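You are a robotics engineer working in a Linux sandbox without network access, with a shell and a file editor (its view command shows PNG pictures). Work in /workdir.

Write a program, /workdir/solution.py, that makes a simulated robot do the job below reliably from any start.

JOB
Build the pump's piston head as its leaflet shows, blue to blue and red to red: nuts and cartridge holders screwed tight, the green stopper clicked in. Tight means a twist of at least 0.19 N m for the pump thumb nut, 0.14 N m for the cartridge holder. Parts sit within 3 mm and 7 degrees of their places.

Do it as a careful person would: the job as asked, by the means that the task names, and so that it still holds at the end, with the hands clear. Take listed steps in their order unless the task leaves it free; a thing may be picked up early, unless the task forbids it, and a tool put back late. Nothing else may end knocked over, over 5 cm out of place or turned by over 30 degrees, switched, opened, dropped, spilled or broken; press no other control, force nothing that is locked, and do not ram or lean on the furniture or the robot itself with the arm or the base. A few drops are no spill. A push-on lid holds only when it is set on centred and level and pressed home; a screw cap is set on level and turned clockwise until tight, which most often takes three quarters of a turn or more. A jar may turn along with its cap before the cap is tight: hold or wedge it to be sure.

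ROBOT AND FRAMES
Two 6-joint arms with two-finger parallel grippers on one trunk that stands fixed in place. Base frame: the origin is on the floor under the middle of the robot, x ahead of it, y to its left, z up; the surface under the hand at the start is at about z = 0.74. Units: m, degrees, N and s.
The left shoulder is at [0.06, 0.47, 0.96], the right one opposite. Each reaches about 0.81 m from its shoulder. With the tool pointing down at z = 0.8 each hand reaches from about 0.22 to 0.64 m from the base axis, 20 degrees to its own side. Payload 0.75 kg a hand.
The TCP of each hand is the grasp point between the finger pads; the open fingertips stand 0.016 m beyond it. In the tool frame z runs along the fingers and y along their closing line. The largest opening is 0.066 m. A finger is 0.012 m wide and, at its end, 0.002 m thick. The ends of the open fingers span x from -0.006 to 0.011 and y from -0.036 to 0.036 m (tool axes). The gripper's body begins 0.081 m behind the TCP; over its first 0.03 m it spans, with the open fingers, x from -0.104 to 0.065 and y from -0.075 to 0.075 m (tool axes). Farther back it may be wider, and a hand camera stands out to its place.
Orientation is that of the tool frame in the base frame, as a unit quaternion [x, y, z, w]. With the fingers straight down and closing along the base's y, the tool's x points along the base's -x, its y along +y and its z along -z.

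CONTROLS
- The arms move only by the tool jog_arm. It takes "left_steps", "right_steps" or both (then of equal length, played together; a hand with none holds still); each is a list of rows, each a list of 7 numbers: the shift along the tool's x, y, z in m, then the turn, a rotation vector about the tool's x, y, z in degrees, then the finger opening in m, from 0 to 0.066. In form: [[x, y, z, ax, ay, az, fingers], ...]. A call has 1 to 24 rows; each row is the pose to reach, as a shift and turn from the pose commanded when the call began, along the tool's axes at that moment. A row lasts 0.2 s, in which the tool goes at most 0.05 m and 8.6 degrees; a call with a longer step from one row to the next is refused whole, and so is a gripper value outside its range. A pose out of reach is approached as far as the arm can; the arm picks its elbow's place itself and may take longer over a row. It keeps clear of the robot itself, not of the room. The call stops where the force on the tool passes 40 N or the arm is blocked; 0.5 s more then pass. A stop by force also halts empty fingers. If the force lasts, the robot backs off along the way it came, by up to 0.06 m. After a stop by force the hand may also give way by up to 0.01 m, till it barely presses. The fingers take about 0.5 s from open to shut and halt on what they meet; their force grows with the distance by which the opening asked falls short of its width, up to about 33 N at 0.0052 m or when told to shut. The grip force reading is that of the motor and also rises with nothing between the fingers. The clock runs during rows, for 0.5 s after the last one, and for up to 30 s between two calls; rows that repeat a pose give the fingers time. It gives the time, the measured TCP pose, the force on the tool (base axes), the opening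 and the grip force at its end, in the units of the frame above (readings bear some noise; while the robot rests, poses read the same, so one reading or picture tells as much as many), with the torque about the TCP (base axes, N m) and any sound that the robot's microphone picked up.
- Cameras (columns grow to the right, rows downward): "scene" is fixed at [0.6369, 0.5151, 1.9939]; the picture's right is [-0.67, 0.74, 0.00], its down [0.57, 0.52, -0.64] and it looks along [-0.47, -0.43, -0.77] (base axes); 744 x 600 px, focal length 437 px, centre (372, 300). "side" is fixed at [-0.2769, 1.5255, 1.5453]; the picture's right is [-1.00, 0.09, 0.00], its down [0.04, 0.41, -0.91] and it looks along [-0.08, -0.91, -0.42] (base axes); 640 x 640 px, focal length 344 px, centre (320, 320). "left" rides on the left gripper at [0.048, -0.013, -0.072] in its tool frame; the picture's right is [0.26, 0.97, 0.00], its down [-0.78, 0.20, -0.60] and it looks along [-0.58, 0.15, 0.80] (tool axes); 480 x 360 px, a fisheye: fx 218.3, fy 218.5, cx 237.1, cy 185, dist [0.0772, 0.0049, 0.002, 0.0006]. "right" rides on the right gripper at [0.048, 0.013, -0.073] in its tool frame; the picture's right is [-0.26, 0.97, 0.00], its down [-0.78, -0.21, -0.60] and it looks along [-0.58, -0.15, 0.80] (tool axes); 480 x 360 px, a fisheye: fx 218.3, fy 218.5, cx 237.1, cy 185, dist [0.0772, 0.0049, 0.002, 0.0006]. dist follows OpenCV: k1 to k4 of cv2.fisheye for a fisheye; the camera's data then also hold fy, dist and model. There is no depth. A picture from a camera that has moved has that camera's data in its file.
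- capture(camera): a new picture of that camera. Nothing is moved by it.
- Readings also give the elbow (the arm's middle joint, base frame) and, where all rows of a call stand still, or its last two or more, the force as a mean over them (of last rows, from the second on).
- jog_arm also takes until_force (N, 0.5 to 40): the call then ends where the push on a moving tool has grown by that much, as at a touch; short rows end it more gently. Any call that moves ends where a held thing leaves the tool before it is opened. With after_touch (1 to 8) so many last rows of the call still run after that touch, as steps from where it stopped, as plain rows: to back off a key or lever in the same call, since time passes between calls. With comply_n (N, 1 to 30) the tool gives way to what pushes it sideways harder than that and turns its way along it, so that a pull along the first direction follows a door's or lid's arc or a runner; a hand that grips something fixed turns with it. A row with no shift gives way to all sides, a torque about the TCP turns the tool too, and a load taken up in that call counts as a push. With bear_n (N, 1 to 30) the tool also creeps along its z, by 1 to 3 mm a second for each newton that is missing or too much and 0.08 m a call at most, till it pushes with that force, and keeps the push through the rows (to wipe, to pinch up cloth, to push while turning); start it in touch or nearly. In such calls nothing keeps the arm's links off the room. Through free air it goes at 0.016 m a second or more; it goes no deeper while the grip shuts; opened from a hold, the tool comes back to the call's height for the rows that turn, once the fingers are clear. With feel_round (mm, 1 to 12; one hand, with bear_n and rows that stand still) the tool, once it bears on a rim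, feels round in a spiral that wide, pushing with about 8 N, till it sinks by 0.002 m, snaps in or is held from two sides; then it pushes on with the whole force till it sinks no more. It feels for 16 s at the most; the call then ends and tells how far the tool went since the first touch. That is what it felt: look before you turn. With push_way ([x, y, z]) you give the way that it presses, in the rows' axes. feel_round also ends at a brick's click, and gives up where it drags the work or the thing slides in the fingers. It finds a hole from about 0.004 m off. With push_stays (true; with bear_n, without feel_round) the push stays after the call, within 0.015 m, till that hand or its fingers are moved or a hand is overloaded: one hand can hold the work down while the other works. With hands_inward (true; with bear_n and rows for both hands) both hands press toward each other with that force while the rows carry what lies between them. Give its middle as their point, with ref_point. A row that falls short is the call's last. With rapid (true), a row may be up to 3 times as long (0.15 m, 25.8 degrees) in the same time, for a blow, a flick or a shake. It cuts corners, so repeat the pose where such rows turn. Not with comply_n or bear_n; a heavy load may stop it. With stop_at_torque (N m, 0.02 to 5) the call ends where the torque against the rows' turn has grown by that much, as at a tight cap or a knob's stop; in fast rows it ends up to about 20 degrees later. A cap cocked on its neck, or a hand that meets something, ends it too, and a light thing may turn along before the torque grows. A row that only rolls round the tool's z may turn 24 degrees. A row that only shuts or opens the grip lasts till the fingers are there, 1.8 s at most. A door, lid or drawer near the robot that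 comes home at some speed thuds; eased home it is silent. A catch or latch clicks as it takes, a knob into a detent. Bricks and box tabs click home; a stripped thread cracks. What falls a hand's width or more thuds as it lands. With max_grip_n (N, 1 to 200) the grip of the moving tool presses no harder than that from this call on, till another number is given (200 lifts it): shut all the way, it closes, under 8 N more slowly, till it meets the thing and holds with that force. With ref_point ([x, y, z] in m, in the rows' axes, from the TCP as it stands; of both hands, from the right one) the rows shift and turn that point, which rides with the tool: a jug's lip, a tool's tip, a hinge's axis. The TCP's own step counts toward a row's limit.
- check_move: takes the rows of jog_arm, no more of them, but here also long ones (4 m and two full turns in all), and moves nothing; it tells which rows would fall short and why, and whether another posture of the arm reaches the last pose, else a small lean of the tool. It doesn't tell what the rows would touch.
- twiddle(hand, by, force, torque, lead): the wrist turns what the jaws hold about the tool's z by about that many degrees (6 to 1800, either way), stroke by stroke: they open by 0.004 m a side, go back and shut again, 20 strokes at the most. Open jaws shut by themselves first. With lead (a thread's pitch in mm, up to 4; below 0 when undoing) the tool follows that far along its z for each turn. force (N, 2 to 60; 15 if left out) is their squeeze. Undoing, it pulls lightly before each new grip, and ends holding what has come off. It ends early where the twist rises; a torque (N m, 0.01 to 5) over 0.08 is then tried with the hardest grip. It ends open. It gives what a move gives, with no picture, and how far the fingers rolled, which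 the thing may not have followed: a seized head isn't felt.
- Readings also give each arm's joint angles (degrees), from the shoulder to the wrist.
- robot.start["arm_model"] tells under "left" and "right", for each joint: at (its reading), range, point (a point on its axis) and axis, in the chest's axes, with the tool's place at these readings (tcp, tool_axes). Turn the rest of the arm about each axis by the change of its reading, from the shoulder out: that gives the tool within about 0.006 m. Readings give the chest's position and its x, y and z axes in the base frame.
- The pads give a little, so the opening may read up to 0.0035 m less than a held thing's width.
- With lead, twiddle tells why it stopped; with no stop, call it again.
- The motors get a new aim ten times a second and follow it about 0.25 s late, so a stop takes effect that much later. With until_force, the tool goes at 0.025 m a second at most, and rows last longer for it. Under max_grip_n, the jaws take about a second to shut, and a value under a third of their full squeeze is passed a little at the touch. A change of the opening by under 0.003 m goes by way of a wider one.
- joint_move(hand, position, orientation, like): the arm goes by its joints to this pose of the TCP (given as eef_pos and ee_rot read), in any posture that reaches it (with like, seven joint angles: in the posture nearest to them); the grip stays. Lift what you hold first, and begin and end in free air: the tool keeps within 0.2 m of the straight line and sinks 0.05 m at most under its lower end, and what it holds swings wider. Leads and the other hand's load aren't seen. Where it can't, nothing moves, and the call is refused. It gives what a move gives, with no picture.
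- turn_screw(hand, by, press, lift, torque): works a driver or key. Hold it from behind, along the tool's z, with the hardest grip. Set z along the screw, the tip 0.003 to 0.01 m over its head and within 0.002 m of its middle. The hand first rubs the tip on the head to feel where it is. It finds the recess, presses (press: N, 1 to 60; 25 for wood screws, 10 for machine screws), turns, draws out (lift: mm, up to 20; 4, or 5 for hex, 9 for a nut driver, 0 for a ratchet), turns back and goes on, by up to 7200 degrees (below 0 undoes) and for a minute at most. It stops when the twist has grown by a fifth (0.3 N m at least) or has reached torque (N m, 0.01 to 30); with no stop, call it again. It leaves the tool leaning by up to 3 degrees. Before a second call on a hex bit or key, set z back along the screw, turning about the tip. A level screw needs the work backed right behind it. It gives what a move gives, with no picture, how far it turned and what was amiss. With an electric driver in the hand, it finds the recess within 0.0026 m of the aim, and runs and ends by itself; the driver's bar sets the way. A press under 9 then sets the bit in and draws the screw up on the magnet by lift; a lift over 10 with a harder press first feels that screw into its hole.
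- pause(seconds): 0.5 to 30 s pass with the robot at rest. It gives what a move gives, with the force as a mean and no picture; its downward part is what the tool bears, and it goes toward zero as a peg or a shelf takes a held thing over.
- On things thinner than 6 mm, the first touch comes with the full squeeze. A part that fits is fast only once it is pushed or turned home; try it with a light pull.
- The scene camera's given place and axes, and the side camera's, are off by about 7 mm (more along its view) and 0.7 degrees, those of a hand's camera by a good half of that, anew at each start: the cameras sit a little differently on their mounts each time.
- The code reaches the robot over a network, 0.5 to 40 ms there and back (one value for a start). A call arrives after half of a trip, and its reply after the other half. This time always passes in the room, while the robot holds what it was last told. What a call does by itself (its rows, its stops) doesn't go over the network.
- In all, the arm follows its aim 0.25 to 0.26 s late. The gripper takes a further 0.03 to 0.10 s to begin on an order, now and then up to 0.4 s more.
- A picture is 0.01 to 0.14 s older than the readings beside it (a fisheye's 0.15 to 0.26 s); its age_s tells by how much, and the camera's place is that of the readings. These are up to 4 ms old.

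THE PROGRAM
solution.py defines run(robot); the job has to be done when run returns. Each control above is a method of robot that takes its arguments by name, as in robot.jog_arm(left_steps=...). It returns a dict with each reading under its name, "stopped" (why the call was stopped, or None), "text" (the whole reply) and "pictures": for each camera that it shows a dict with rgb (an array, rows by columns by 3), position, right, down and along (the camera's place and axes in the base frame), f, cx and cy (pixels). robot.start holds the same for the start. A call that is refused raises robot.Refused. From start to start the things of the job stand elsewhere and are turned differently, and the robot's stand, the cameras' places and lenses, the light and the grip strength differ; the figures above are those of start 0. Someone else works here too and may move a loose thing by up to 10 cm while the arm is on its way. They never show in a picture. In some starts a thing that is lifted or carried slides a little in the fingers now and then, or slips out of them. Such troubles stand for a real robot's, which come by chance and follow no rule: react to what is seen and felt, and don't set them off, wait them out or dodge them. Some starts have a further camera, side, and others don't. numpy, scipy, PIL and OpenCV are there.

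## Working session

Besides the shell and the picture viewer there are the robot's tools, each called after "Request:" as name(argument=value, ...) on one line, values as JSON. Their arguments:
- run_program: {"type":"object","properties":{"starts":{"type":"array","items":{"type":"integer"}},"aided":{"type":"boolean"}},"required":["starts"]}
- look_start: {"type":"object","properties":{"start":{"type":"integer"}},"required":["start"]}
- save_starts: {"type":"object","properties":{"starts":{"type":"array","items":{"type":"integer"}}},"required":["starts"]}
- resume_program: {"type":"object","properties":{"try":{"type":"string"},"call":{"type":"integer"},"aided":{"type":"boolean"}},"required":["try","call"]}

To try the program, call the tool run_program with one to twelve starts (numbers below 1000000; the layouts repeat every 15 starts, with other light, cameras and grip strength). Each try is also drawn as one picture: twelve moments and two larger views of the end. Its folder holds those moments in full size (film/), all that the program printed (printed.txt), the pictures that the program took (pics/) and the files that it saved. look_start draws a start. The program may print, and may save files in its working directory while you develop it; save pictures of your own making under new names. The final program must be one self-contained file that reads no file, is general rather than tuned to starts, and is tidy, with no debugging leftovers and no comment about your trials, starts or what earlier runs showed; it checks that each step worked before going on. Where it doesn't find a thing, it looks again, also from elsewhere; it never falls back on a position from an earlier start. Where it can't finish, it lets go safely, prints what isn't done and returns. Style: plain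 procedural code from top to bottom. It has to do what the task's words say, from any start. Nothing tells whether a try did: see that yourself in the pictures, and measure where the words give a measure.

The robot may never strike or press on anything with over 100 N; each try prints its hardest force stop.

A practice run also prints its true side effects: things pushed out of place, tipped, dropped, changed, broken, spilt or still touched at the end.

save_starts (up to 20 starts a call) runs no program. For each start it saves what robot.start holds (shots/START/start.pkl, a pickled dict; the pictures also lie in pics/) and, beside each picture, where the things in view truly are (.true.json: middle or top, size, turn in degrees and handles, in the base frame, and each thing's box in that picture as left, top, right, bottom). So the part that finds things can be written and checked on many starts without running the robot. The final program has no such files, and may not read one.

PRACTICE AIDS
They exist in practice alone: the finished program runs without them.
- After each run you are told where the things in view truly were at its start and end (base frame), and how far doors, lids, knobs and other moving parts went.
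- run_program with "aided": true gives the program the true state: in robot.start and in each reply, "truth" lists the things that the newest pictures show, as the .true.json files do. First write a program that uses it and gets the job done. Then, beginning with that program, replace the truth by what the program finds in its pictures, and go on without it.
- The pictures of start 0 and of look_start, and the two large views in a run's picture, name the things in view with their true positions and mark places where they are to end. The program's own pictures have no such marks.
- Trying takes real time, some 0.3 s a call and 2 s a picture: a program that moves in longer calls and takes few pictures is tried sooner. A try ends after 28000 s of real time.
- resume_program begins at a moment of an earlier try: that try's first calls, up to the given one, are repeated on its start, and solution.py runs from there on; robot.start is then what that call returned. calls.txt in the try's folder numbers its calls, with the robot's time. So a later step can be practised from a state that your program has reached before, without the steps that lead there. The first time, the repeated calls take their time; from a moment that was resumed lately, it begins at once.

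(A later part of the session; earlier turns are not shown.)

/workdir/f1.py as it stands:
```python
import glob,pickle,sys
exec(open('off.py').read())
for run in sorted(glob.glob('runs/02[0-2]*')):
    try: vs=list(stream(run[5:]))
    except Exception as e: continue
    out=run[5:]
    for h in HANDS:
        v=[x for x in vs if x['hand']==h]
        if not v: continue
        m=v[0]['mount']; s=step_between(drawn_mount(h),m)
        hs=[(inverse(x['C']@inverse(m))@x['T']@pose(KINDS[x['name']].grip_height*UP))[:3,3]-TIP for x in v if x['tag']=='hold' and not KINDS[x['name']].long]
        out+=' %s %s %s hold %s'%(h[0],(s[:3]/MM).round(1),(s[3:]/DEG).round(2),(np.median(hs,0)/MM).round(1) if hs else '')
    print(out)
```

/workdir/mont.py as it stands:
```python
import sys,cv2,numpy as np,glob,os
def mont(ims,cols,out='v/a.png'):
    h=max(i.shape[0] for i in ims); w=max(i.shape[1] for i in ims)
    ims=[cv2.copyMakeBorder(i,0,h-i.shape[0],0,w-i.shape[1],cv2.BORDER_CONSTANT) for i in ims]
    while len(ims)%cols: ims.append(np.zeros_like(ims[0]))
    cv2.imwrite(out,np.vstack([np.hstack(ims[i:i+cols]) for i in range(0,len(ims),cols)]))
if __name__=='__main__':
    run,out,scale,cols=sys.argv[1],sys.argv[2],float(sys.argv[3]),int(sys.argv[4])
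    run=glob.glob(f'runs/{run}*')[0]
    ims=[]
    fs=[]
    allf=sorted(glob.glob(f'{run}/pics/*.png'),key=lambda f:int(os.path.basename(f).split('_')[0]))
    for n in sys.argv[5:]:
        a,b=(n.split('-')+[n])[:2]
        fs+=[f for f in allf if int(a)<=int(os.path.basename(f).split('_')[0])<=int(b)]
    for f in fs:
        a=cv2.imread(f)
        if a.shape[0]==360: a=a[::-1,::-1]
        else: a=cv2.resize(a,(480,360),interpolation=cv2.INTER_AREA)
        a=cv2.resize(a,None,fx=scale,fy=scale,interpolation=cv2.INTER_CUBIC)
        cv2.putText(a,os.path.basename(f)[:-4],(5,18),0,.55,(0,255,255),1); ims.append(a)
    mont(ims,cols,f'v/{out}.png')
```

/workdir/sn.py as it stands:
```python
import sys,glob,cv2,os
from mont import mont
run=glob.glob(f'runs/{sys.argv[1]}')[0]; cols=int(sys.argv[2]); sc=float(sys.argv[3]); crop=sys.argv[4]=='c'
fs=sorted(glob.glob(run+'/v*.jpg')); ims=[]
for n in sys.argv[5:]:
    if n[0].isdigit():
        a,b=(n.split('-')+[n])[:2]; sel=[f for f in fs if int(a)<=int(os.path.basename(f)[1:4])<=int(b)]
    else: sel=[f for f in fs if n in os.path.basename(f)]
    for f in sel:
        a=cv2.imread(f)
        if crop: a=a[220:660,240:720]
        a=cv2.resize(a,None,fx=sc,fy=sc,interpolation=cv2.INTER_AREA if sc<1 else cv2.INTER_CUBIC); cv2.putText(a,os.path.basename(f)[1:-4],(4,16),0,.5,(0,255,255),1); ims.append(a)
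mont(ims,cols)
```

Request:
run_program(starts=[75,76,77,78,80,81,83,84,85,86,88,89])

```text
start 75: the program ran to its end; ended at 1107 s after 593 calls; force stops 0; side effects: none; picture: runs/023_start75/film.png
truly, at the start (base frame, m): pump piston middle [0.44, 0.3, 0.78], turned -90.0 degrees; guide bush middle [0.261, 0.045, 0.746], turned -16.0 degrees; wash seal middle [0.455, 0.216, 0.75], turned 18.0 degrees; piston seal middle [0.394, 0.378, 0.744], turned -123.0 degrees; pump piston middle [0.44, 0.25, 0.78], turned -90.0 degrees; guide bush middle [0.265, -0.129, 0.746], turned -71.0 degrees; wash seal middle [0.488, 0.273, 0.75], turned -80.0 degrees; piston seal middle [0.311, 0.186, 0.75], turned 64.0 degrees; wash housing middle [0.54, 0.225, 0.761], turned -90.0 degrees; pump head middle [0.54, -0.225, 0.767], turned -90.0 degrees; inlet check cartridge middle [0.342, -0.278, 0.762], turned -88.0 degrees; outlet check cartridge middle [0.335, -0.313, 0.762], turned 106.0 degrees; pump thumb nut middle [0.398, 0.227, 0.754], turned -95.0 degrees; cartridge holder middle [0.41, -0.06, 0.765], turned 156.0 degrees; pump thumb nut middle [0.405, -0.296, 0.754], turned 26.0 degrees; cartridge holder middle [0.325, -0.232, 0.765], turned -51.0 degrees
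truly, at the end (base frame, m): pump piston middle [0.506, -0.025, 0.808], turned -57.0 degrees; pump piston middle [0.506, 0.024, 0.808], turned -124.0 degrees; wash housing middle [0.506, 0.0, 0.811], turned -90.0 degrees; pump head middle [0.506, 0.0, 0.847], turned -90.0 degrees; outlet check cartridge middle [0.505, -0.025, 0.866], turned 54.0 degrees; pump thumb nut middle [0.506, 0.063, 0.868], turned -166.0 degrees; cartridge holder middle [0.506, 0.025, 0.879], turned 162.0 degrees; pump thumb nut middle [0.506, -0.063, 0.868], turned 42.0 degrees; cartridge holder middle [0.506, -0.025, 0.879], turned -106.0 degrees; purge stopper middle [0.506, 0.0, 0.882], turned 45.0 degrees
Looking again, as the wash seal is not where it was expected.
The piston head is built.

start 76: the program ran to its end; ended at 1092 s after 578 calls; force stops 0; side effects: none; picture: runs/023_start76/film.png
truly, at the start (base frame, m): pump piston middle [0.44, 0.3, 0.78], turned -90.0 degrees; guide bush middle [0.358, 0.211, 0.752], turned -160.0 degrees; wash seal middle [0.487, 0.312, 0.75], turned 11.0 degrees; piston seal middle [0.359, 0.139, 0.75], turned 139.0 degrees; pump piston middle [0.44, 0.25, 0.78], turned -90.0 degrees; guide bush middle [0.59, -0.086, 0.752], turned -100.0 degrees; wash seal middle [0.478, 0.199, 0.75], turned 52.0 degrees; piston seal middle [0.368, 0.081, 0.75], turned 46.0 degrees; wash housing middle [0.552, 0.261, 0.761], turned 81.0 degrees; pump head middle [0.54, -0.225, 0.767], turned -90.0 degrees; inlet check cartridge middle [0.462, -0.141, 0.762], turned 63.0 degrees; outlet check cartridge middle [0.322, 0.054, 0.762], turned 21.0 degrees; pump thumb nut middle [0.559, 0.149, 0.754], turned 70.0 degrees;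 cartridge holder middle [0.273, -0.117, 0.759], turned -117.0 degrees; pump thumb nut middle [0.281, 0.141, 0.748], turned -137.0 degrees; cartridge holder middle [0.406, -0.237, 0.765], turned -13.0 degrees
truly, at the end (base frame, m): wash housing middle [0.505, 0.0, 0.811], turned 90.0 degrees; pump head middle [0.506, -0.001, 0.847], turned -90.0 degrees; pump thumb nut middle [0.506, 0.062, 0.868], turned 4.0 degrees; cartridge holder middle [0.506, 0.024, 0.879], turned -82.0 degrees; pump thumb nut middle [0.506, -0.064, 0.868], turned -60.0 degrees; cartridge holder middle [0.506, -0.026, 0.879], turned 41.0 degrees; purge stopper middle [0.506, -0.001, 0.882], turned -35.0 degrees
The piston head is built.

start 77: the program ran to its end; ended at 1195 s after 634 calls; force stops 0; side effects: none; picture: runs/023_start77/film.png
truly, at the start (base frame, m): pump piston middle [0.49, 0.4, 0.78], turned -90.0 degrees; guide bush middle [0.401, 0.378, 0.752], turned 53.0 degrees; wash seal middle [0.331, 0.289, 0.744], turned 12.0 degrees; piston seal middle [0.308, 0.008, 0.744], turned 41.0 degrees; pump piston middle [0.49, 0.35, 0.78], turned -90.0 degrees; guide bush middle [0.313, 0.24, 0.746], turned -9.0 degrees; wash seal middle [0.639, 0.346, 0.75], turned -137.0 degrees; piston seal middle [0.313, 0.364, 0.744], turned 170.0 degrees; wash housing middle [0.577, 0.336, 0.761], turned 89.0 degrees; pump head middle [0.582, -0.172, 0.767], turned -137.0 degrees; inlet check cartridge middle [0.499, -0.298, 0.756], turned -47.0 degrees; outlet check cartridge middle [0.474, -0.226, 0.762], turned -146.0 degrees; pump thumb nut middle [0.403, 0.314, 0.754], turned 125.0 degrees; cartridge holder middle [0.409, -0.124, 0.765], turned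 -15.0 degrees; pump thumb nut middle [0.36, -0.008, 0.754], turned 169.0 degrees; cartridge holder middle [0.416, 0.054, 0.765], turned 149.0 degrees
truly, at the end (base frame, m): pump piston middle [0.556, 0.074, 0.808], turned -92.0 degrees; pump piston middle [0.556, 0.124, 0.808], turned -150.0 degrees; guide bush middle [0.557, 0.073, 0.806], turned 77.0 degrees; wash housing middle [0.556, 0.099, 0.811], turned 90.0 degrees; pump head middle [0.557, 0.098, 0.847], turned -90.0 degrees; outlet check cartridge middle [0.557, 0.073, 0.866], turned 125.0 degrees; pump thumb nut middle [0.556, 0.036, 0.868], turned 159.0 degrees; cartridge holder middle [0.557, 0.073, 0.879], turned -20.0 degrees; pump thumb nut middle [0.556, 0.162, 0.868], turned -175.0 degrees; cartridge holder middle [0.557, 0.123, 0.879], turned 170.0 degrees; purge stopper middle [0.557, 0.098, 0.882], turned 118.0 degrees
Looking again, as the piston seal is not where it was expected.
The piston head is built.

start 78: the program ran to its end; ended at 1162 s after 596 calls; force stops 0; side effects: none; picture: runs/023_start78/film.png
truly, at the start (base frame, m): pump piston middle [0.49, 0.35, 0.78], turned -90.0 degrees; guide bush middle [0.425, 0.178, 0.752], turned -14.0 degrees; wash seal middle [0.307, 0.148, 0.744], turned -7.0 degrees; piston seal middle [0.43, 0.276, 0.75], turned -153.0 degrees; pump piston middle [0.49, 0.3, 0.78], turned -90.0 degrees; guide bush middle [0.381, -0.137, 0.752], turned -91.0 degrees; wash seal middle [0.391, 0.46, 0.744], turned -13.0 degrees; piston seal middle [0.412, 0.119, 0.75], turned 165.0 degrees; wash housing middle [0.528, 0.474, 0.755], turned 5.0 degrees; pump head middle [0.589, -0.144, 0.767], turned -105.0 degrees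; inlet check cartridge middle [0.397, -0.204, 0.762], turned -146.0 degrees; outlet check cartridge middle [0.447, 0.097, 0.762], turned 126.0 degrees; pump thumb nut middle [0.31, 0.201, 0.748], turned -10.0 degrees; cartridge holder middle [0.444, -0.106, 0.765], turned 149.0 degrees; pump thumb nut middle [0.617, 0.205, 0.754], turned 95.0 degrees; cartridge holder middle [0.445, -0.378, 0.759], turned 144.0 degrees
truly, at the end (base frame, m): pump piston middle [0.554, 0.025, 0.808], turned -71.0 degrees; pump piston middle [0.554, 0.074, 0.808], turned -33.0 degrees; wash housing middle [0.553, 0.05, 0.811], turned -90.0 degrees; pump head middle [0.553, 0.05, 0.847], turned -90.0 degrees; pump thumb nut middle [0.554, -0.013, 0.868], turned 50.0 degrees; cartridge holder middle [0.553, 0.075, 0.879], turned 169.0 degrees; pump thumb nut middle [0.553, 0.113, 0.868], turned 47.0 degrees; cartridge holder middle [0.554, 0.025, 0.879], turned -76.0 degrees; purge stopper middle [0.553, 0.05, 0.882], turned 132.0 degrees
The piston head is built.

start 80: the program ran to its end; ended at 1269 s after 628 calls; force stops 0; side effects: none; picture: runs/023_start80/film.png
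truly, at the start (base frame, m): pump piston middle [0.49, 0.3, 0.78], turned -90.0 degrees; guide bush middle [0.401, 0.128, 0.752], turned 27.0 degrees; wash seal middle [0.426, 0.329, 0.75], turned -80.0 degrees; piston seal middle [0.37, 0.325, 0.75], turned -46.0 degrees; pump piston middle [0.49, 0.25, 0.78], turned -90.0 degrees; guide bush middle [0.323, 0.152, 0.746], turned -3.0 degrees; wash seal middle [0.454, 0.084, 0.75], turned 56.0 degrees; piston seal middle [0.532, 0.26, 0.75], turned 66.0 degrees; wash housing middle [0.59, 0.225, 0.761], turned -90.0 degrees; pump head middle [0.59, -0.225, 0.767], turned -90.0 degrees; inlet check cartridge middle [0.444, 0.011, 0.762], turned 16.0 degrees; outlet check cartridge middle [0.445, -0.094, 0.762], turned 117.0 degrees; pump thumb nut middle [0.328, -0.024, 0.748], turned -82.0 degrees; cartridge holder middle [0.393, -0.053, 0.765], turned -122.0 degrees; pump thumb nut middle [0.437, -0.294, 0.754], turned 42.0 degrees; cartridge holder middle [0.39, -0.103, 0.765], turned -29.0 degrees
truly, at the end (base frame, m): pump piston middle [0.554, -0.025, 0.808], turned 169.0 degrees; pump piston middle [0.554, 0.025, 0.808], turned -150.0 degrees; wash housing middle [0.554, 0.0, 0.811], turned -90.0 degrees; pump head middle [0.554, 0.0, 0.847], turned -90.0 degrees; outlet check cartridge middle [0.554, -0.025, 0.866], turned 79.0 degrees; pump thumb nut middle [0.554, 0.063, 0.868], turned -140.0 degrees; cartridge holder middle [0.554, 0.025, 0.879], turned -121.0 degrees; pump thumb nut middle [0.554, -0.063, 0.868], turned -32.0 degrees; cartridge holder middle [0.555, -0.025, 0.879], turned -79.0 degrees; purge stopper middle [0.554, 0.0, 0.882], turned -17.0 degrees
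The piston head is built.

start 81: the program ran to its end; ended at 1389 s after 736 calls; force stops 0; side effects: none; picture: runs/023_start81/film.png
truly, at the start (base frame, m): pump piston middle [0.54, 0.2, 0.78], turned -90.0 degrees; guide bush middle [0.415, 0.04, 0.752], turned 42.0 degrees; wash seal middle [0.546, 0.101, 0.75], turned 148.0 degrees; piston seal middle [0.455, -0.015, 0.75], turned -102.0 degrees; pump piston middle [0.54, 0.15, 0.78], turned -90.0 degrees; guide bush middle [0.521, 0.327, 0.746], turned 159.0 degrees; wash seal middle [0.524, 0.046, 0.75], turned 115.0 degrees; piston seal middle [0.512, -0.102, 0.75], turned -150.0 degrees; wash housing middle [0.64, 0.125, 0.761], turned -90.0 degrees; pump head middle [0.631, -0.31, 0.767], turned -47.0 degrees; inlet check cartridge middle [0.357, -0.036, 0.756], turned 102.0 degrees; outlet check cartridge middle [0.444, -0.183, 0.762], turned -25.0 degrees; pump thumb nut middle [0.429, -0.276, 0.754], turned 153.0 degrees; cartridge holder middle [0.747, -0.365, 0.759], turned 155.0 degrees; pump thumb nut middle [0.413, -0.132, 0.754], turned -113.0 degrees; cartridge holder middle [0.492, -0.301, 0.765], turned 59.0 degrees
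truly, at the end (base frame, m): pump piston middle [0.608, -0.074, 0.808], turned -134.0 degrees; guide bush middle [0.608, -0.073, 0.806], turned 57.0 degrees; wash seal middle [0.607, -0.124, 0.816], turned 89.0 degrees; piston seal middle [0.608, -0.124, 0.83], turned -158.0 degrees; pump piston middle [0.608, -0.124, 0.808], turned -147.0 degrees; guide bush middle [0.607, -0.124, 0.806], turned 70.0 degrees; wash seal middle [0.608, -0.073, 0.816], turned 102.0 degrees; piston seal middle [0.608, -0.073, 0.83], turned -123.0 degrees; wash housing middle [0.608, -0.098, 0.811], turned -90.0 degrees; pump head middle [0.608, -0.099, 0.847], turned -90.0 degrees; inlet check cartridge middle [0.608, -0.074, 0.866], turned 121.0 degrees; outlet check cartridge middle [0.608, -0.124, 0.866], turned 5.0 degrees; pump thumb nut middle [0.608, -0.036, 0.868], turned -137.0 degrees; cartridge holder middle [0.608, -0.074, 0.879], turned 180.0 degrees; pump thumb nut middle [0.608, -0.162, 0.868], turned -126.0 degrees; cartridge holder middle [0.608, -0.124, 0.879], turned 109.0 degrees
The piston head is built.

start 83: the program ran to its end; ended at 1091 s after 577 calls; force stops 0; side effects: none; picture: runs/023_start83/film.png
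truly, at the start (base frame, m): pump piston middle [0.44, 0.3, 0.78], turned -90.0 degrees; guide bush middle [0.38, -0.032, 0.752], turned -140.0 degrees; wash seal middle [0.279, 0.075, 0.744], turned 157.0 degrees; piston seal middle [0.317, 0.035, 0.75], turned -170.0 degrees; pump piston middle [0.44, 0.25, 0.78], turned -90.0 degrees; guide bush middle [0.47, -0.132, 0.752], turned -113.0 degrees; wash seal middle [0.351, 0.389, 0.744], turned -62.0 degrees; piston seal middle [0.596, 0.089, 0.75], turned 19.0 degrees; wash housing middle [0.551, 0.248, 0.761], turned -104.0 degrees; pump head middle [0.54, -0.225, 0.767], turned -90.0 degrees; inlet check cartridge middle [0.47, -0.264, 0.762], turned 96.0 degrees; outlet check cartridge middle [0.491, -0.297, 0.762], turned -70.0 degrees; pump thumb nut middle [0.327, -0.081, 0.754], turned 1.0 degrees; cartridge holder middle [0.415, -0.108, 0.765], turned -52.0 degrees; pump thumb nut middle [0.318, -0.262, 0.754], turned 140.0 degrees; cartridge holder middle [0.28, -0.166, 0.759], turned -157.0 degrees
truly, at the end (base frame, m): pump piston middle [0.507, -0.025, 0.808], turned -169.0 degrees; guide bush middle [0.507, 0.025, 0.806], turned -150.0 degrees; wash seal middle [0.507, -0.025, 0.816], turned -68.0 degrees; piston seal middle [0.506, 0.025, 0.83], turned 135.0 degrees; pump piston middle [0.507, 0.025, 0.808], turned -168.0 degrees; wash seal middle [0.507, 0.025, 0.816], turned 165.0 degrees; piston seal middle [0.507, -0.025, 0.83], turned -5.0 degrees; wash housing middle [0.506, 0.001, 0.811], turned -90.0 degrees; pump head middle [0.506, 0.0, 0.847], turned -90.0 degrees; inlet check cartridge middle [0.506, 0.025, 0.866], turned 161.0 degrees; outlet check cartridge middle [0.506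, -0.025, 0.866], turned -62.0 degrees; pump thumb nut middle [0.507, 0.063, 0.868], turned -14.0 degrees; cartridge holder middle [0.506, 0.025, 0.879], turned -36.0 degrees; pump thumb nut middle [0.507, -0.063, 0.868], turned 160.0 degrees; cartridge holder middle [0.506, -0.025, 0.879], turned 124.0 degrees; purge stopper middle [0.506, 0.0, 0.882], turned -107.0 degrees
The piston head is built.

start 84: the program ran to its end; ended at 727 s after 478 calls; force stops 0; side effects: none; picture: runs/023_start84/film.png
truly, at the start (base frame, m): pump piston middle [0.44, 0.25, 0.78], turned -90.0 degrees; guide bush middle [0.324, -0.042, 0.752], turned -18.0 degrees; wash seal middle [0.505, 0.221, 0.75], turned 79.0 degrees; piston seal middle [0.349, 0.164, 0.75], turned 83.0 degrees; pump piston middle [0.44, 0.2, 0.78], turned -90.0 degrees; guide bush middle [0.418, -0.171, 0.752], turned 93.0 degrees; wash seal middle [0.31, 0.275, 0.75], turned 117.0 degrees; piston seal middle [0.425, -0.027, 0.75], turned 105.0 degrees; wash housing middle [0.521, 0.101, 0.761], turned -1.0 degrees; pump head middle [0.54, -0.275, 0.767], turned -90.0 degrees; inlet check cartridge middle [0.264, -0.103, 0.756], turned -6.0 degrees; outlet check cartridge middle [0.463, -0.17, 0.762], turned -179.0 degrees; pump thumb nut middle [0.327, -0.257, 0.754], turned -18.0 degrees; cartridge holder middle [0.376, -0.094, 0.765], turned -74.0 degrees; pump thumb nut middle [0.375, -0.372, 0.754], turned 165.0 degrees; cartridge holder middle [0.404, -0.215, 0.765], turned -70.0 degrees
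truly, at the end (base frame, m): pump piston middle [0.505, -0.075, 0.808], turned 169.0 degrees; guide bush middle [0.505, -0.025, 0.806], turned -9.0 degrees; wash seal middle [0.505, -0.025, 0.816], turned -1.0 degrees; piston seal middle [0.35, 0.164, 0.75], turned 83.0 degrees; pump piston middle [0.505, -0.025, 0.808], turned -147.0 degrees; guide bush middle [0.506, -0.075, 0.806], turned 104.0 degrees; wash seal middle [0.31, 0.276, 0.75], turned 112.0 degrees; piston seal middle [0.425, -0.027, 0.75], turned 105.0 degrees; wash housing middle [0.522, 0.101, 0.761], turned -1.0 degrees; pump head middle [0.54, -0.275, 0.767], turned -90.0 degrees; inlet check cartridge middle [0.264, -0.103, 0.756], turned -6.0 degrees; outlet check cartridge middle [0.463, -0.17, 0.762], turned -179.0 degrees; pump thumb nut middle [0.327, -0.257, 0.754], turned -18.0 degrees; cartridge holder middle [0.376, -0.094, 0.765], turned -74.0 degrees; pump thumb nut middle [0.375, -0.372, 0.754], turned 165.0 degrees; cartridge holder middle [0.404, -0.215, 0.765], turned -70.0 degrees
Looking again, as the left hand doesn't hold the wash seal.
Looking again, as the left hand doesn't hold the wash seal.
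Looking again, as the left hand doesn't hold the wash seal.
Looking again, as the left hand doesn't hold the wash seal.
Looking again, as the left hand doesn't hold the wash seal.
Looking again, as the left hand doesn't hold the wash seal.
Looking again, as the left hand doesn't hold the wash seal.
Gave up, as the left hand doesn't hold the wash seal. Not done: wash seal, wash housing, piston seal, piston seal, pump head, thumb nut, thumb nut, inlet cartridge, outlet cartridge, cartridge holder, cartridge holder, stopper.

start 85: the program ran to its end; ended at 1429 s after 743 calls; force stops 0; side effects: none; picture: runs/023_start85/film.png
truly, at the start (base frame, m): pump piston middle [0.49, 0.3, 0.78], turned -90.0 degrees; guide bush middle [0.365, -0.001, 0.752], turned -118.0 degrees; wash seal middle [0.397, 0.249, 0.75], turned 85.0 degrees; piston seal middle [0.632, 0.397, 0.744], turned 40.0 degrees; pump piston middle [0.49, 0.25, 0.78], turned -90.0 degrees; guide bush middle [0.313, -0.174, 0.746], turned 135.0 degrees; wash seal middle [0.52, 0.176, 0.75], turned 77.0 degrees; piston seal middle [0.412, 0.385, 0.744], turned 109.0 degrees; wash housing middle [0.59, 0.225, 0.761], turned -90.0 degrees; pump head middle [0.59, -0.225, 0.767], turned -90.0 degrees; inlet check cartridge middle [0.358, -0.242, 0.762], turned -28.0 degrees; outlet check cartridge middle [0.717, -0.262, 0.756], turned 17.0 degrees; pump thumb nut middle [0.408, 0.199, 0.754], turned 10.0 degrees; cartridge holder middle [0.382, -0.111, 0.765], turned -70.0 degrees; pump thumb nut middle [0.365, 0.297, 0.754], turned -80.0 degrees; cartridge holder middle [0.464, -0.269, 0.765], turned 135.0 degrees
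truly, at the end (base frame, m): wash housing middle [0.555, 0.001, 0.811], turned -90.0 degrees; pump head middle [0.556, 0.001, 0.847], turned -90.0 degrees; outlet check cartridge middle [0.556, -0.024, 0.866], turned 45.0 degrees; pump thumb nut middle [0.555, 0.063, 0.868], turned -69.0 degrees; cartridge holder middle [0.556, 0.026, 0.879], turned -65.0 degrees; pump thumb nut middle [0.555, -0.063, 0.868], turned -33.0 degrees; cartridge holder middle [0.556, -0.024, 0.879], turned 80.0 degrees; purge stopper middle [0.556, 0.001, 0.882], turned 74.0 degrees
Looking again, as a move was stopped in row 2 (left hand): the held thing left the tool; the commanded pose is now the measured one.
The piston head is built.

start 86: the program ran to its end; ended at 1002 s after 536 calls; force stops 0; side effects: none; picture: runs/023_start86/film.png
truly, at the start (base frame, m): pump piston middle [0.44, 0.4, 0.78], turned -90.0 degrees; guide bush middle [0.338, 0.084, 0.752], turned -89.0 degrees; wash seal middle [0.404, 0.292, 0.75], turned -79.0 degrees; piston seal middle [0.276, 0.227, 0.744], turned -8.0 degrees; pump piston middle [0.44, 0.35, 0.78], turned -90.0 degrees; guide bush middle [0.383, 0.429, 0.752], turned -151.0 degrees; wash seal middle [0.353, 0.522, 0.744], turned 174.0 degrees; piston seal middle [0.413, 0.206, 0.75], turned -95.0 degrees; wash housing middle [0.54, 0.325, 0.761], turned -90.0 degrees; pump head middle [0.578, -0.114, 0.767], turned 94.0 degrees; inlet check cartridge middle [0.348, -0.033, 0.762], turned -169.0 degrees; outlet check cartridge middle [0.342, -0.115, 0.762], turned 81.0 degrees; pump thumb nut middle [0.395, -0.213, 0.754], turned -85.0 degrees; cartridge holder middle [0.511, -0.121, 0.765],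 turned 36.0 degrees; pump thumb nut middle [0.322, 0.175, 0.754], turned -1.0 degrees; cartridge holder middle [0.269, 0.137, 0.759], turned 68.0 degrees
truly, at the end (base frame, m): pump piston middle [0.505, 0.075, 0.808], turned -126.0 degrees; pump piston middle [0.505, 0.125, 0.808], turned -141.0 degrees; guide bush middle [0.505, 0.075, 0.806], turned -119.0 degrees; wash housing middle [0.505, 0.1, 0.811], turned -90.0 degrees; pump head middle [0.505, 0.1, 0.847], turned -90.0 degrees; pump thumb nut middle [0.505, 0.037, 0.868], turned -21.0 degrees; cartridge holder middle [0.505, 0.075, 0.879], turned 107.0 degrees; pump thumb nut middle [0.505, 0.162, 0.868], turned -46.0 degrees; cartridge holder middle [0.505, 0.125, 0.879], turned 93.0 degrees; purge stopper middle [0.505, 0.1, 0.882], turned -29.0 degrees
The piston head is built.

start 88: the program ran to its end; ended at 1235 s after 617 calls; force stops 0; side effects: none; picture: runs/023_start88/film.png
truly, at the start (base frame, m): pump piston middle [0.49, 0.25, 0.78], turned -90.0 degrees; guide bush middle [0.387, 0.021, 0.752], turned -151.0 degrees; wash seal middle [0.375, 0.252, 0.75], turned 36.0 degrees; piston seal middle [0.563, 0.282, 0.75], turned -62.0 degrees; pump piston middle [0.49, 0.2, 0.78], turned -90.0 degrees; guide bush middle [0.449, 0.104, 0.752], turned -59.0 degrees; wash seal middle [0.521, 0.359, 0.744], turned -104.0 degrees; piston seal middle [0.361, 0.1, 0.75], turned 71.0 degrees; wash housing middle [0.59, 0.175, 0.761], turned -90.0 degrees; pump head middle [0.59, -0.275, 0.767], turned -90.0 degrees; inlet check cartridge middle [0.418, -0.285, 0.762], turned 104.0 degrees; outlet check cartridge middle [0.43, -0.325, 0.762], turned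 106.0 degrees; pump thumb nut middle [0.325, -0.194, 0.748], turned 4.0 degrees; cartridge holder middle [0.378, -0.308, 0.765], turned -76.0 degrees; pump thumb nut middle [0.647, -0.201, 0.754], turned 179.0 degrees; cartridge holder middle [0.37, -0.242, 0.765], turned -114.0 degrees
truly, at the end (base frame, m): pump piston middle [0.556, -0.075, 0.808], turned 168.0 degrees; pump piston middle [0.556, -0.024, 0.808], turned -165.0 degrees; wash housing middle [0.556, -0.05, 0.811], turned -90.0 degrees; pump head middle [0.556, -0.05, 0.847], turned -90.0 degrees; inlet check cartridge middle [0.557, -0.025, 0.866], turned -146.0 degrees; outlet check cartridge middle [0.557, -0.075, 0.866], turned 176.0 degrees; cartridge holder middle [0.556, -0.075, 0.879], turned -1.0 degrees; pump thumb nut middle [0.556, 0.013, 0.868], turned 166.0 degrees; cartridge holder middle [0.556, -0.025, 0.879], turned -23.0 degrees; purge stopper middle [0.556, -0.05, 0.882], turned 120.0 degrees
Looking again, as the right hand doesn't hold the guide bush.
The piston head is built.

start 89: the program ran to its end; ended at 1261 s after 671 calls; force stops 0; side effects: none; picture: runs/023_start89/film.png
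truly, at the start (base frame, m): pump piston middle [0.49, 0.35, 0.78], turned -90.0 degrees; guide bush middle [0.412, 0.447, 0.746], turned 44.0 degrees; wash seal middle [0.442, 0.275, 0.75], turned 141.0 degrees; piston seal middle [0.454, 0.047, 0.75], turned -119.0 degrees; pump piston middle [0.49, 0.3, 0.78], turned -90.0 degrees; guide bush middle [0.362, 0.223, 0.752], turned -153.0 degrees; wash seal middle [0.642, 0.237, 0.75], turned -172.0 degrees; piston seal middle [0.466, -0.07, 0.75], turned 2.0 degrees; wash housing middle [0.59, 0.275, 0.761], turned -90.0 degrees; pump head middle [0.58, -0.146, 0.767], turned 52.0 degrees; inlet check cartridge middle [0.388, -0.091, 0.762], turned 176.0 degrees; outlet check cartridge middle [0.606, -0.282, 0.762], turned -72.0 degrees; pump thumb nut middle [0.401, 0.178, 0.754], turned -173.0 degrees; cartridge holder middle [0.441, -0.262, 0.765], turned 147.0 degrees; pump thumb nut middle [0.333, -0.028, 0.75], turned -120.0 degrees; cartridge holder middle [0.33, -0.08, 0.759], turned 50.0 degrees
truly, at the end (base frame, m): pump piston middle [0.558, 0.026, 0.808], turned -162.0 degrees; guide bush middle [0.558, 0.076, 0.806], turned -95.0 degrees; wash housing middle [0.557, 0.052, 0.811], turned -90.0 degrees; pump head middle [0.557, 0.052, 0.847], turned -89.0 degrees; pump thumb nut middle [0.557, 0.114, 0.868], turned 159.0 degrees; cartridge holder middle [0.557, 0.027, 0.879], turned 72.0 degrees; pump thumb nut middle [0.558, -0.012, 0.868], turned -41.0 degrees; cartridge holder middle [0.557, 0.077, 0.879], turned 70.0 degrees; purge stopper middle [0.557, 0.052, 0.882], turned 73.0 degrees
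Looking again, as the guide bush is not where it was expected.
The piston head is built.
```

```bash
cd /workdir; cp -r src src_023; grep -B5 PRINT runs/023_start84/log.txt | grep -v "STOCK\|GUIDE\|^--\|PRINT\|STATE\|FIT" | sed 's/  */ /g; s/\[ /[/g' | cut -c1-140 | head -24; python3 sn.py 023_start84 4 1 c see_seal; sed -i "s/02\[0-2\]/023/" f1.py; python3 f1.py | sed 's/  */ /g; s/\[ /[/g' | grep 84
```

```text
 197.6 see v21 cam 0.85/106 fits 0.55/0.54 0.55/0.53 moved [0.38 -0.32 -0.64 -0.12 -0.25 -0.14]
 199.2 glide [0.97 -1.46 -0.22 -0.35 -0.21 0.22] F [-4.8 5. 4.3] w 33.6
 200.1 steer [1.35 -1.05 0.54 -0.26 -0.09 -0.01] F [-3.6 2.5 5.1] w 33.4
 201.1 steer [0.95 -0.67 0.63 0.06 0.16 -0.08] F [-1.4 3. 3.6] w 33.8
 207.0 gripped 33 N [-3.69 -0.78 0.98 0.38 1.15 -0.05] F [-5.4 1.6 9.8] w 22.7
 254.1 TAKE wash seal left cost 5.02 direct True from [-196.21 325.3 0.27 0.01 -0. ] lean 40 cant 0 q [-53. 38. 106. 24. 72. -158.] to [-0. 
 271.0 see v22 cam 0.83/106 fits 0.54/0.53 0.53/0.52 moved [0.14 -0.33 -0.47 -0.02 -0.18 -0.09]
 272.6 glide [0.37 -2.05 -0.18 -0.46 0.03 0.03] F [-4.5 5.3 4.5] w 33.8
 273.5 steer [1.04 -0.78 0.48 -0.03 -0.16 -0.04] F [-2.8 2.3 3.4] w 33.8
 279.5 gripped 33 N [-3.09 -0.56 0.39 0.56 0.47 0.16] F [-7.4 1.8 6.9] w 22.7
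 343.0 see v23 cam 0.83/104 fits 0.54/0.54 0.53/0.53 moved [0.49 -0.29 -0.65 -0.19 -0.23 -0.1 ]
 344.6 glide [0.84 -2.9 -0.88 -0.28 -0.12 0.07] F [-3.4 3.9 3.8] w 33.8
 345.6 steer [1.21 -1.64 0.46 0.17 -0.15 -0.03] F [-1.5 1.2 4.1] w 33.6
 346.5 steer [0.58 -0.64 0.77 0.52 0.05 -0.05] F [-3.9 3.5 5.1] w 33.8
 352.4 gripped 32 N [-3.16 -0.34 0.79 0.95 0.75 0.06] F [-5. 0.3 9. ] w 22.7
 416.5 glide [1.55 -2.06 -1.02 -0.18 -0.18 -0.04] F [-5.5 5.7 3.1] w 33.6
 417.5 steer [1.24 -1.58 0.48 0.14 0.01 -0.03] F [-2.7 2.9 4.7] w 33.8
 418.4 steer [1.24 -1.58 0.48 0.14 0.01 -0.03] F [-2. 2.5 5.2] w 33.8
 419.3 steer [-0.14 -0.31 0.56 0.61 0.47 -0.07] F [-2.6 4.6 2.8] w 33.8
 425.2 gripped 33 N [-2.96 0.27 1.52 1.17 0.96 0.18] F [-5.5 3.3 8.2] w 22.7
 488.5 see v25 cam 0.83/105 fits 0.52/0.51 0.52/0.51 moved [0.6 0.01 -0.57 -0.15 -0.19 -0.08]
 490.1 glide [1.52 -0.84 -1.01 -0.01 -0.31 0.06] F [-4.3 5.9 5.1] w 33.6
 491.0 steer [1.61 -0.8 0.51 0. -0.1 -0.1 ] F [-0.1 2.5 6. ] w 33.8
 491.9 steer [0.84 -0.54 0.72 0.45 0.14 0.23] F [-1.6 4. 6.2] w 33.8
023_start84 l [4.8 -5.3 -3.7] [-0.13 0.12 -0.2 ] hold [2.3 0.1 -0.7] r [-4. 0.2 5.6] [-0.08 -0.33 0.05] hold [1.3 -0. 0.3]
```

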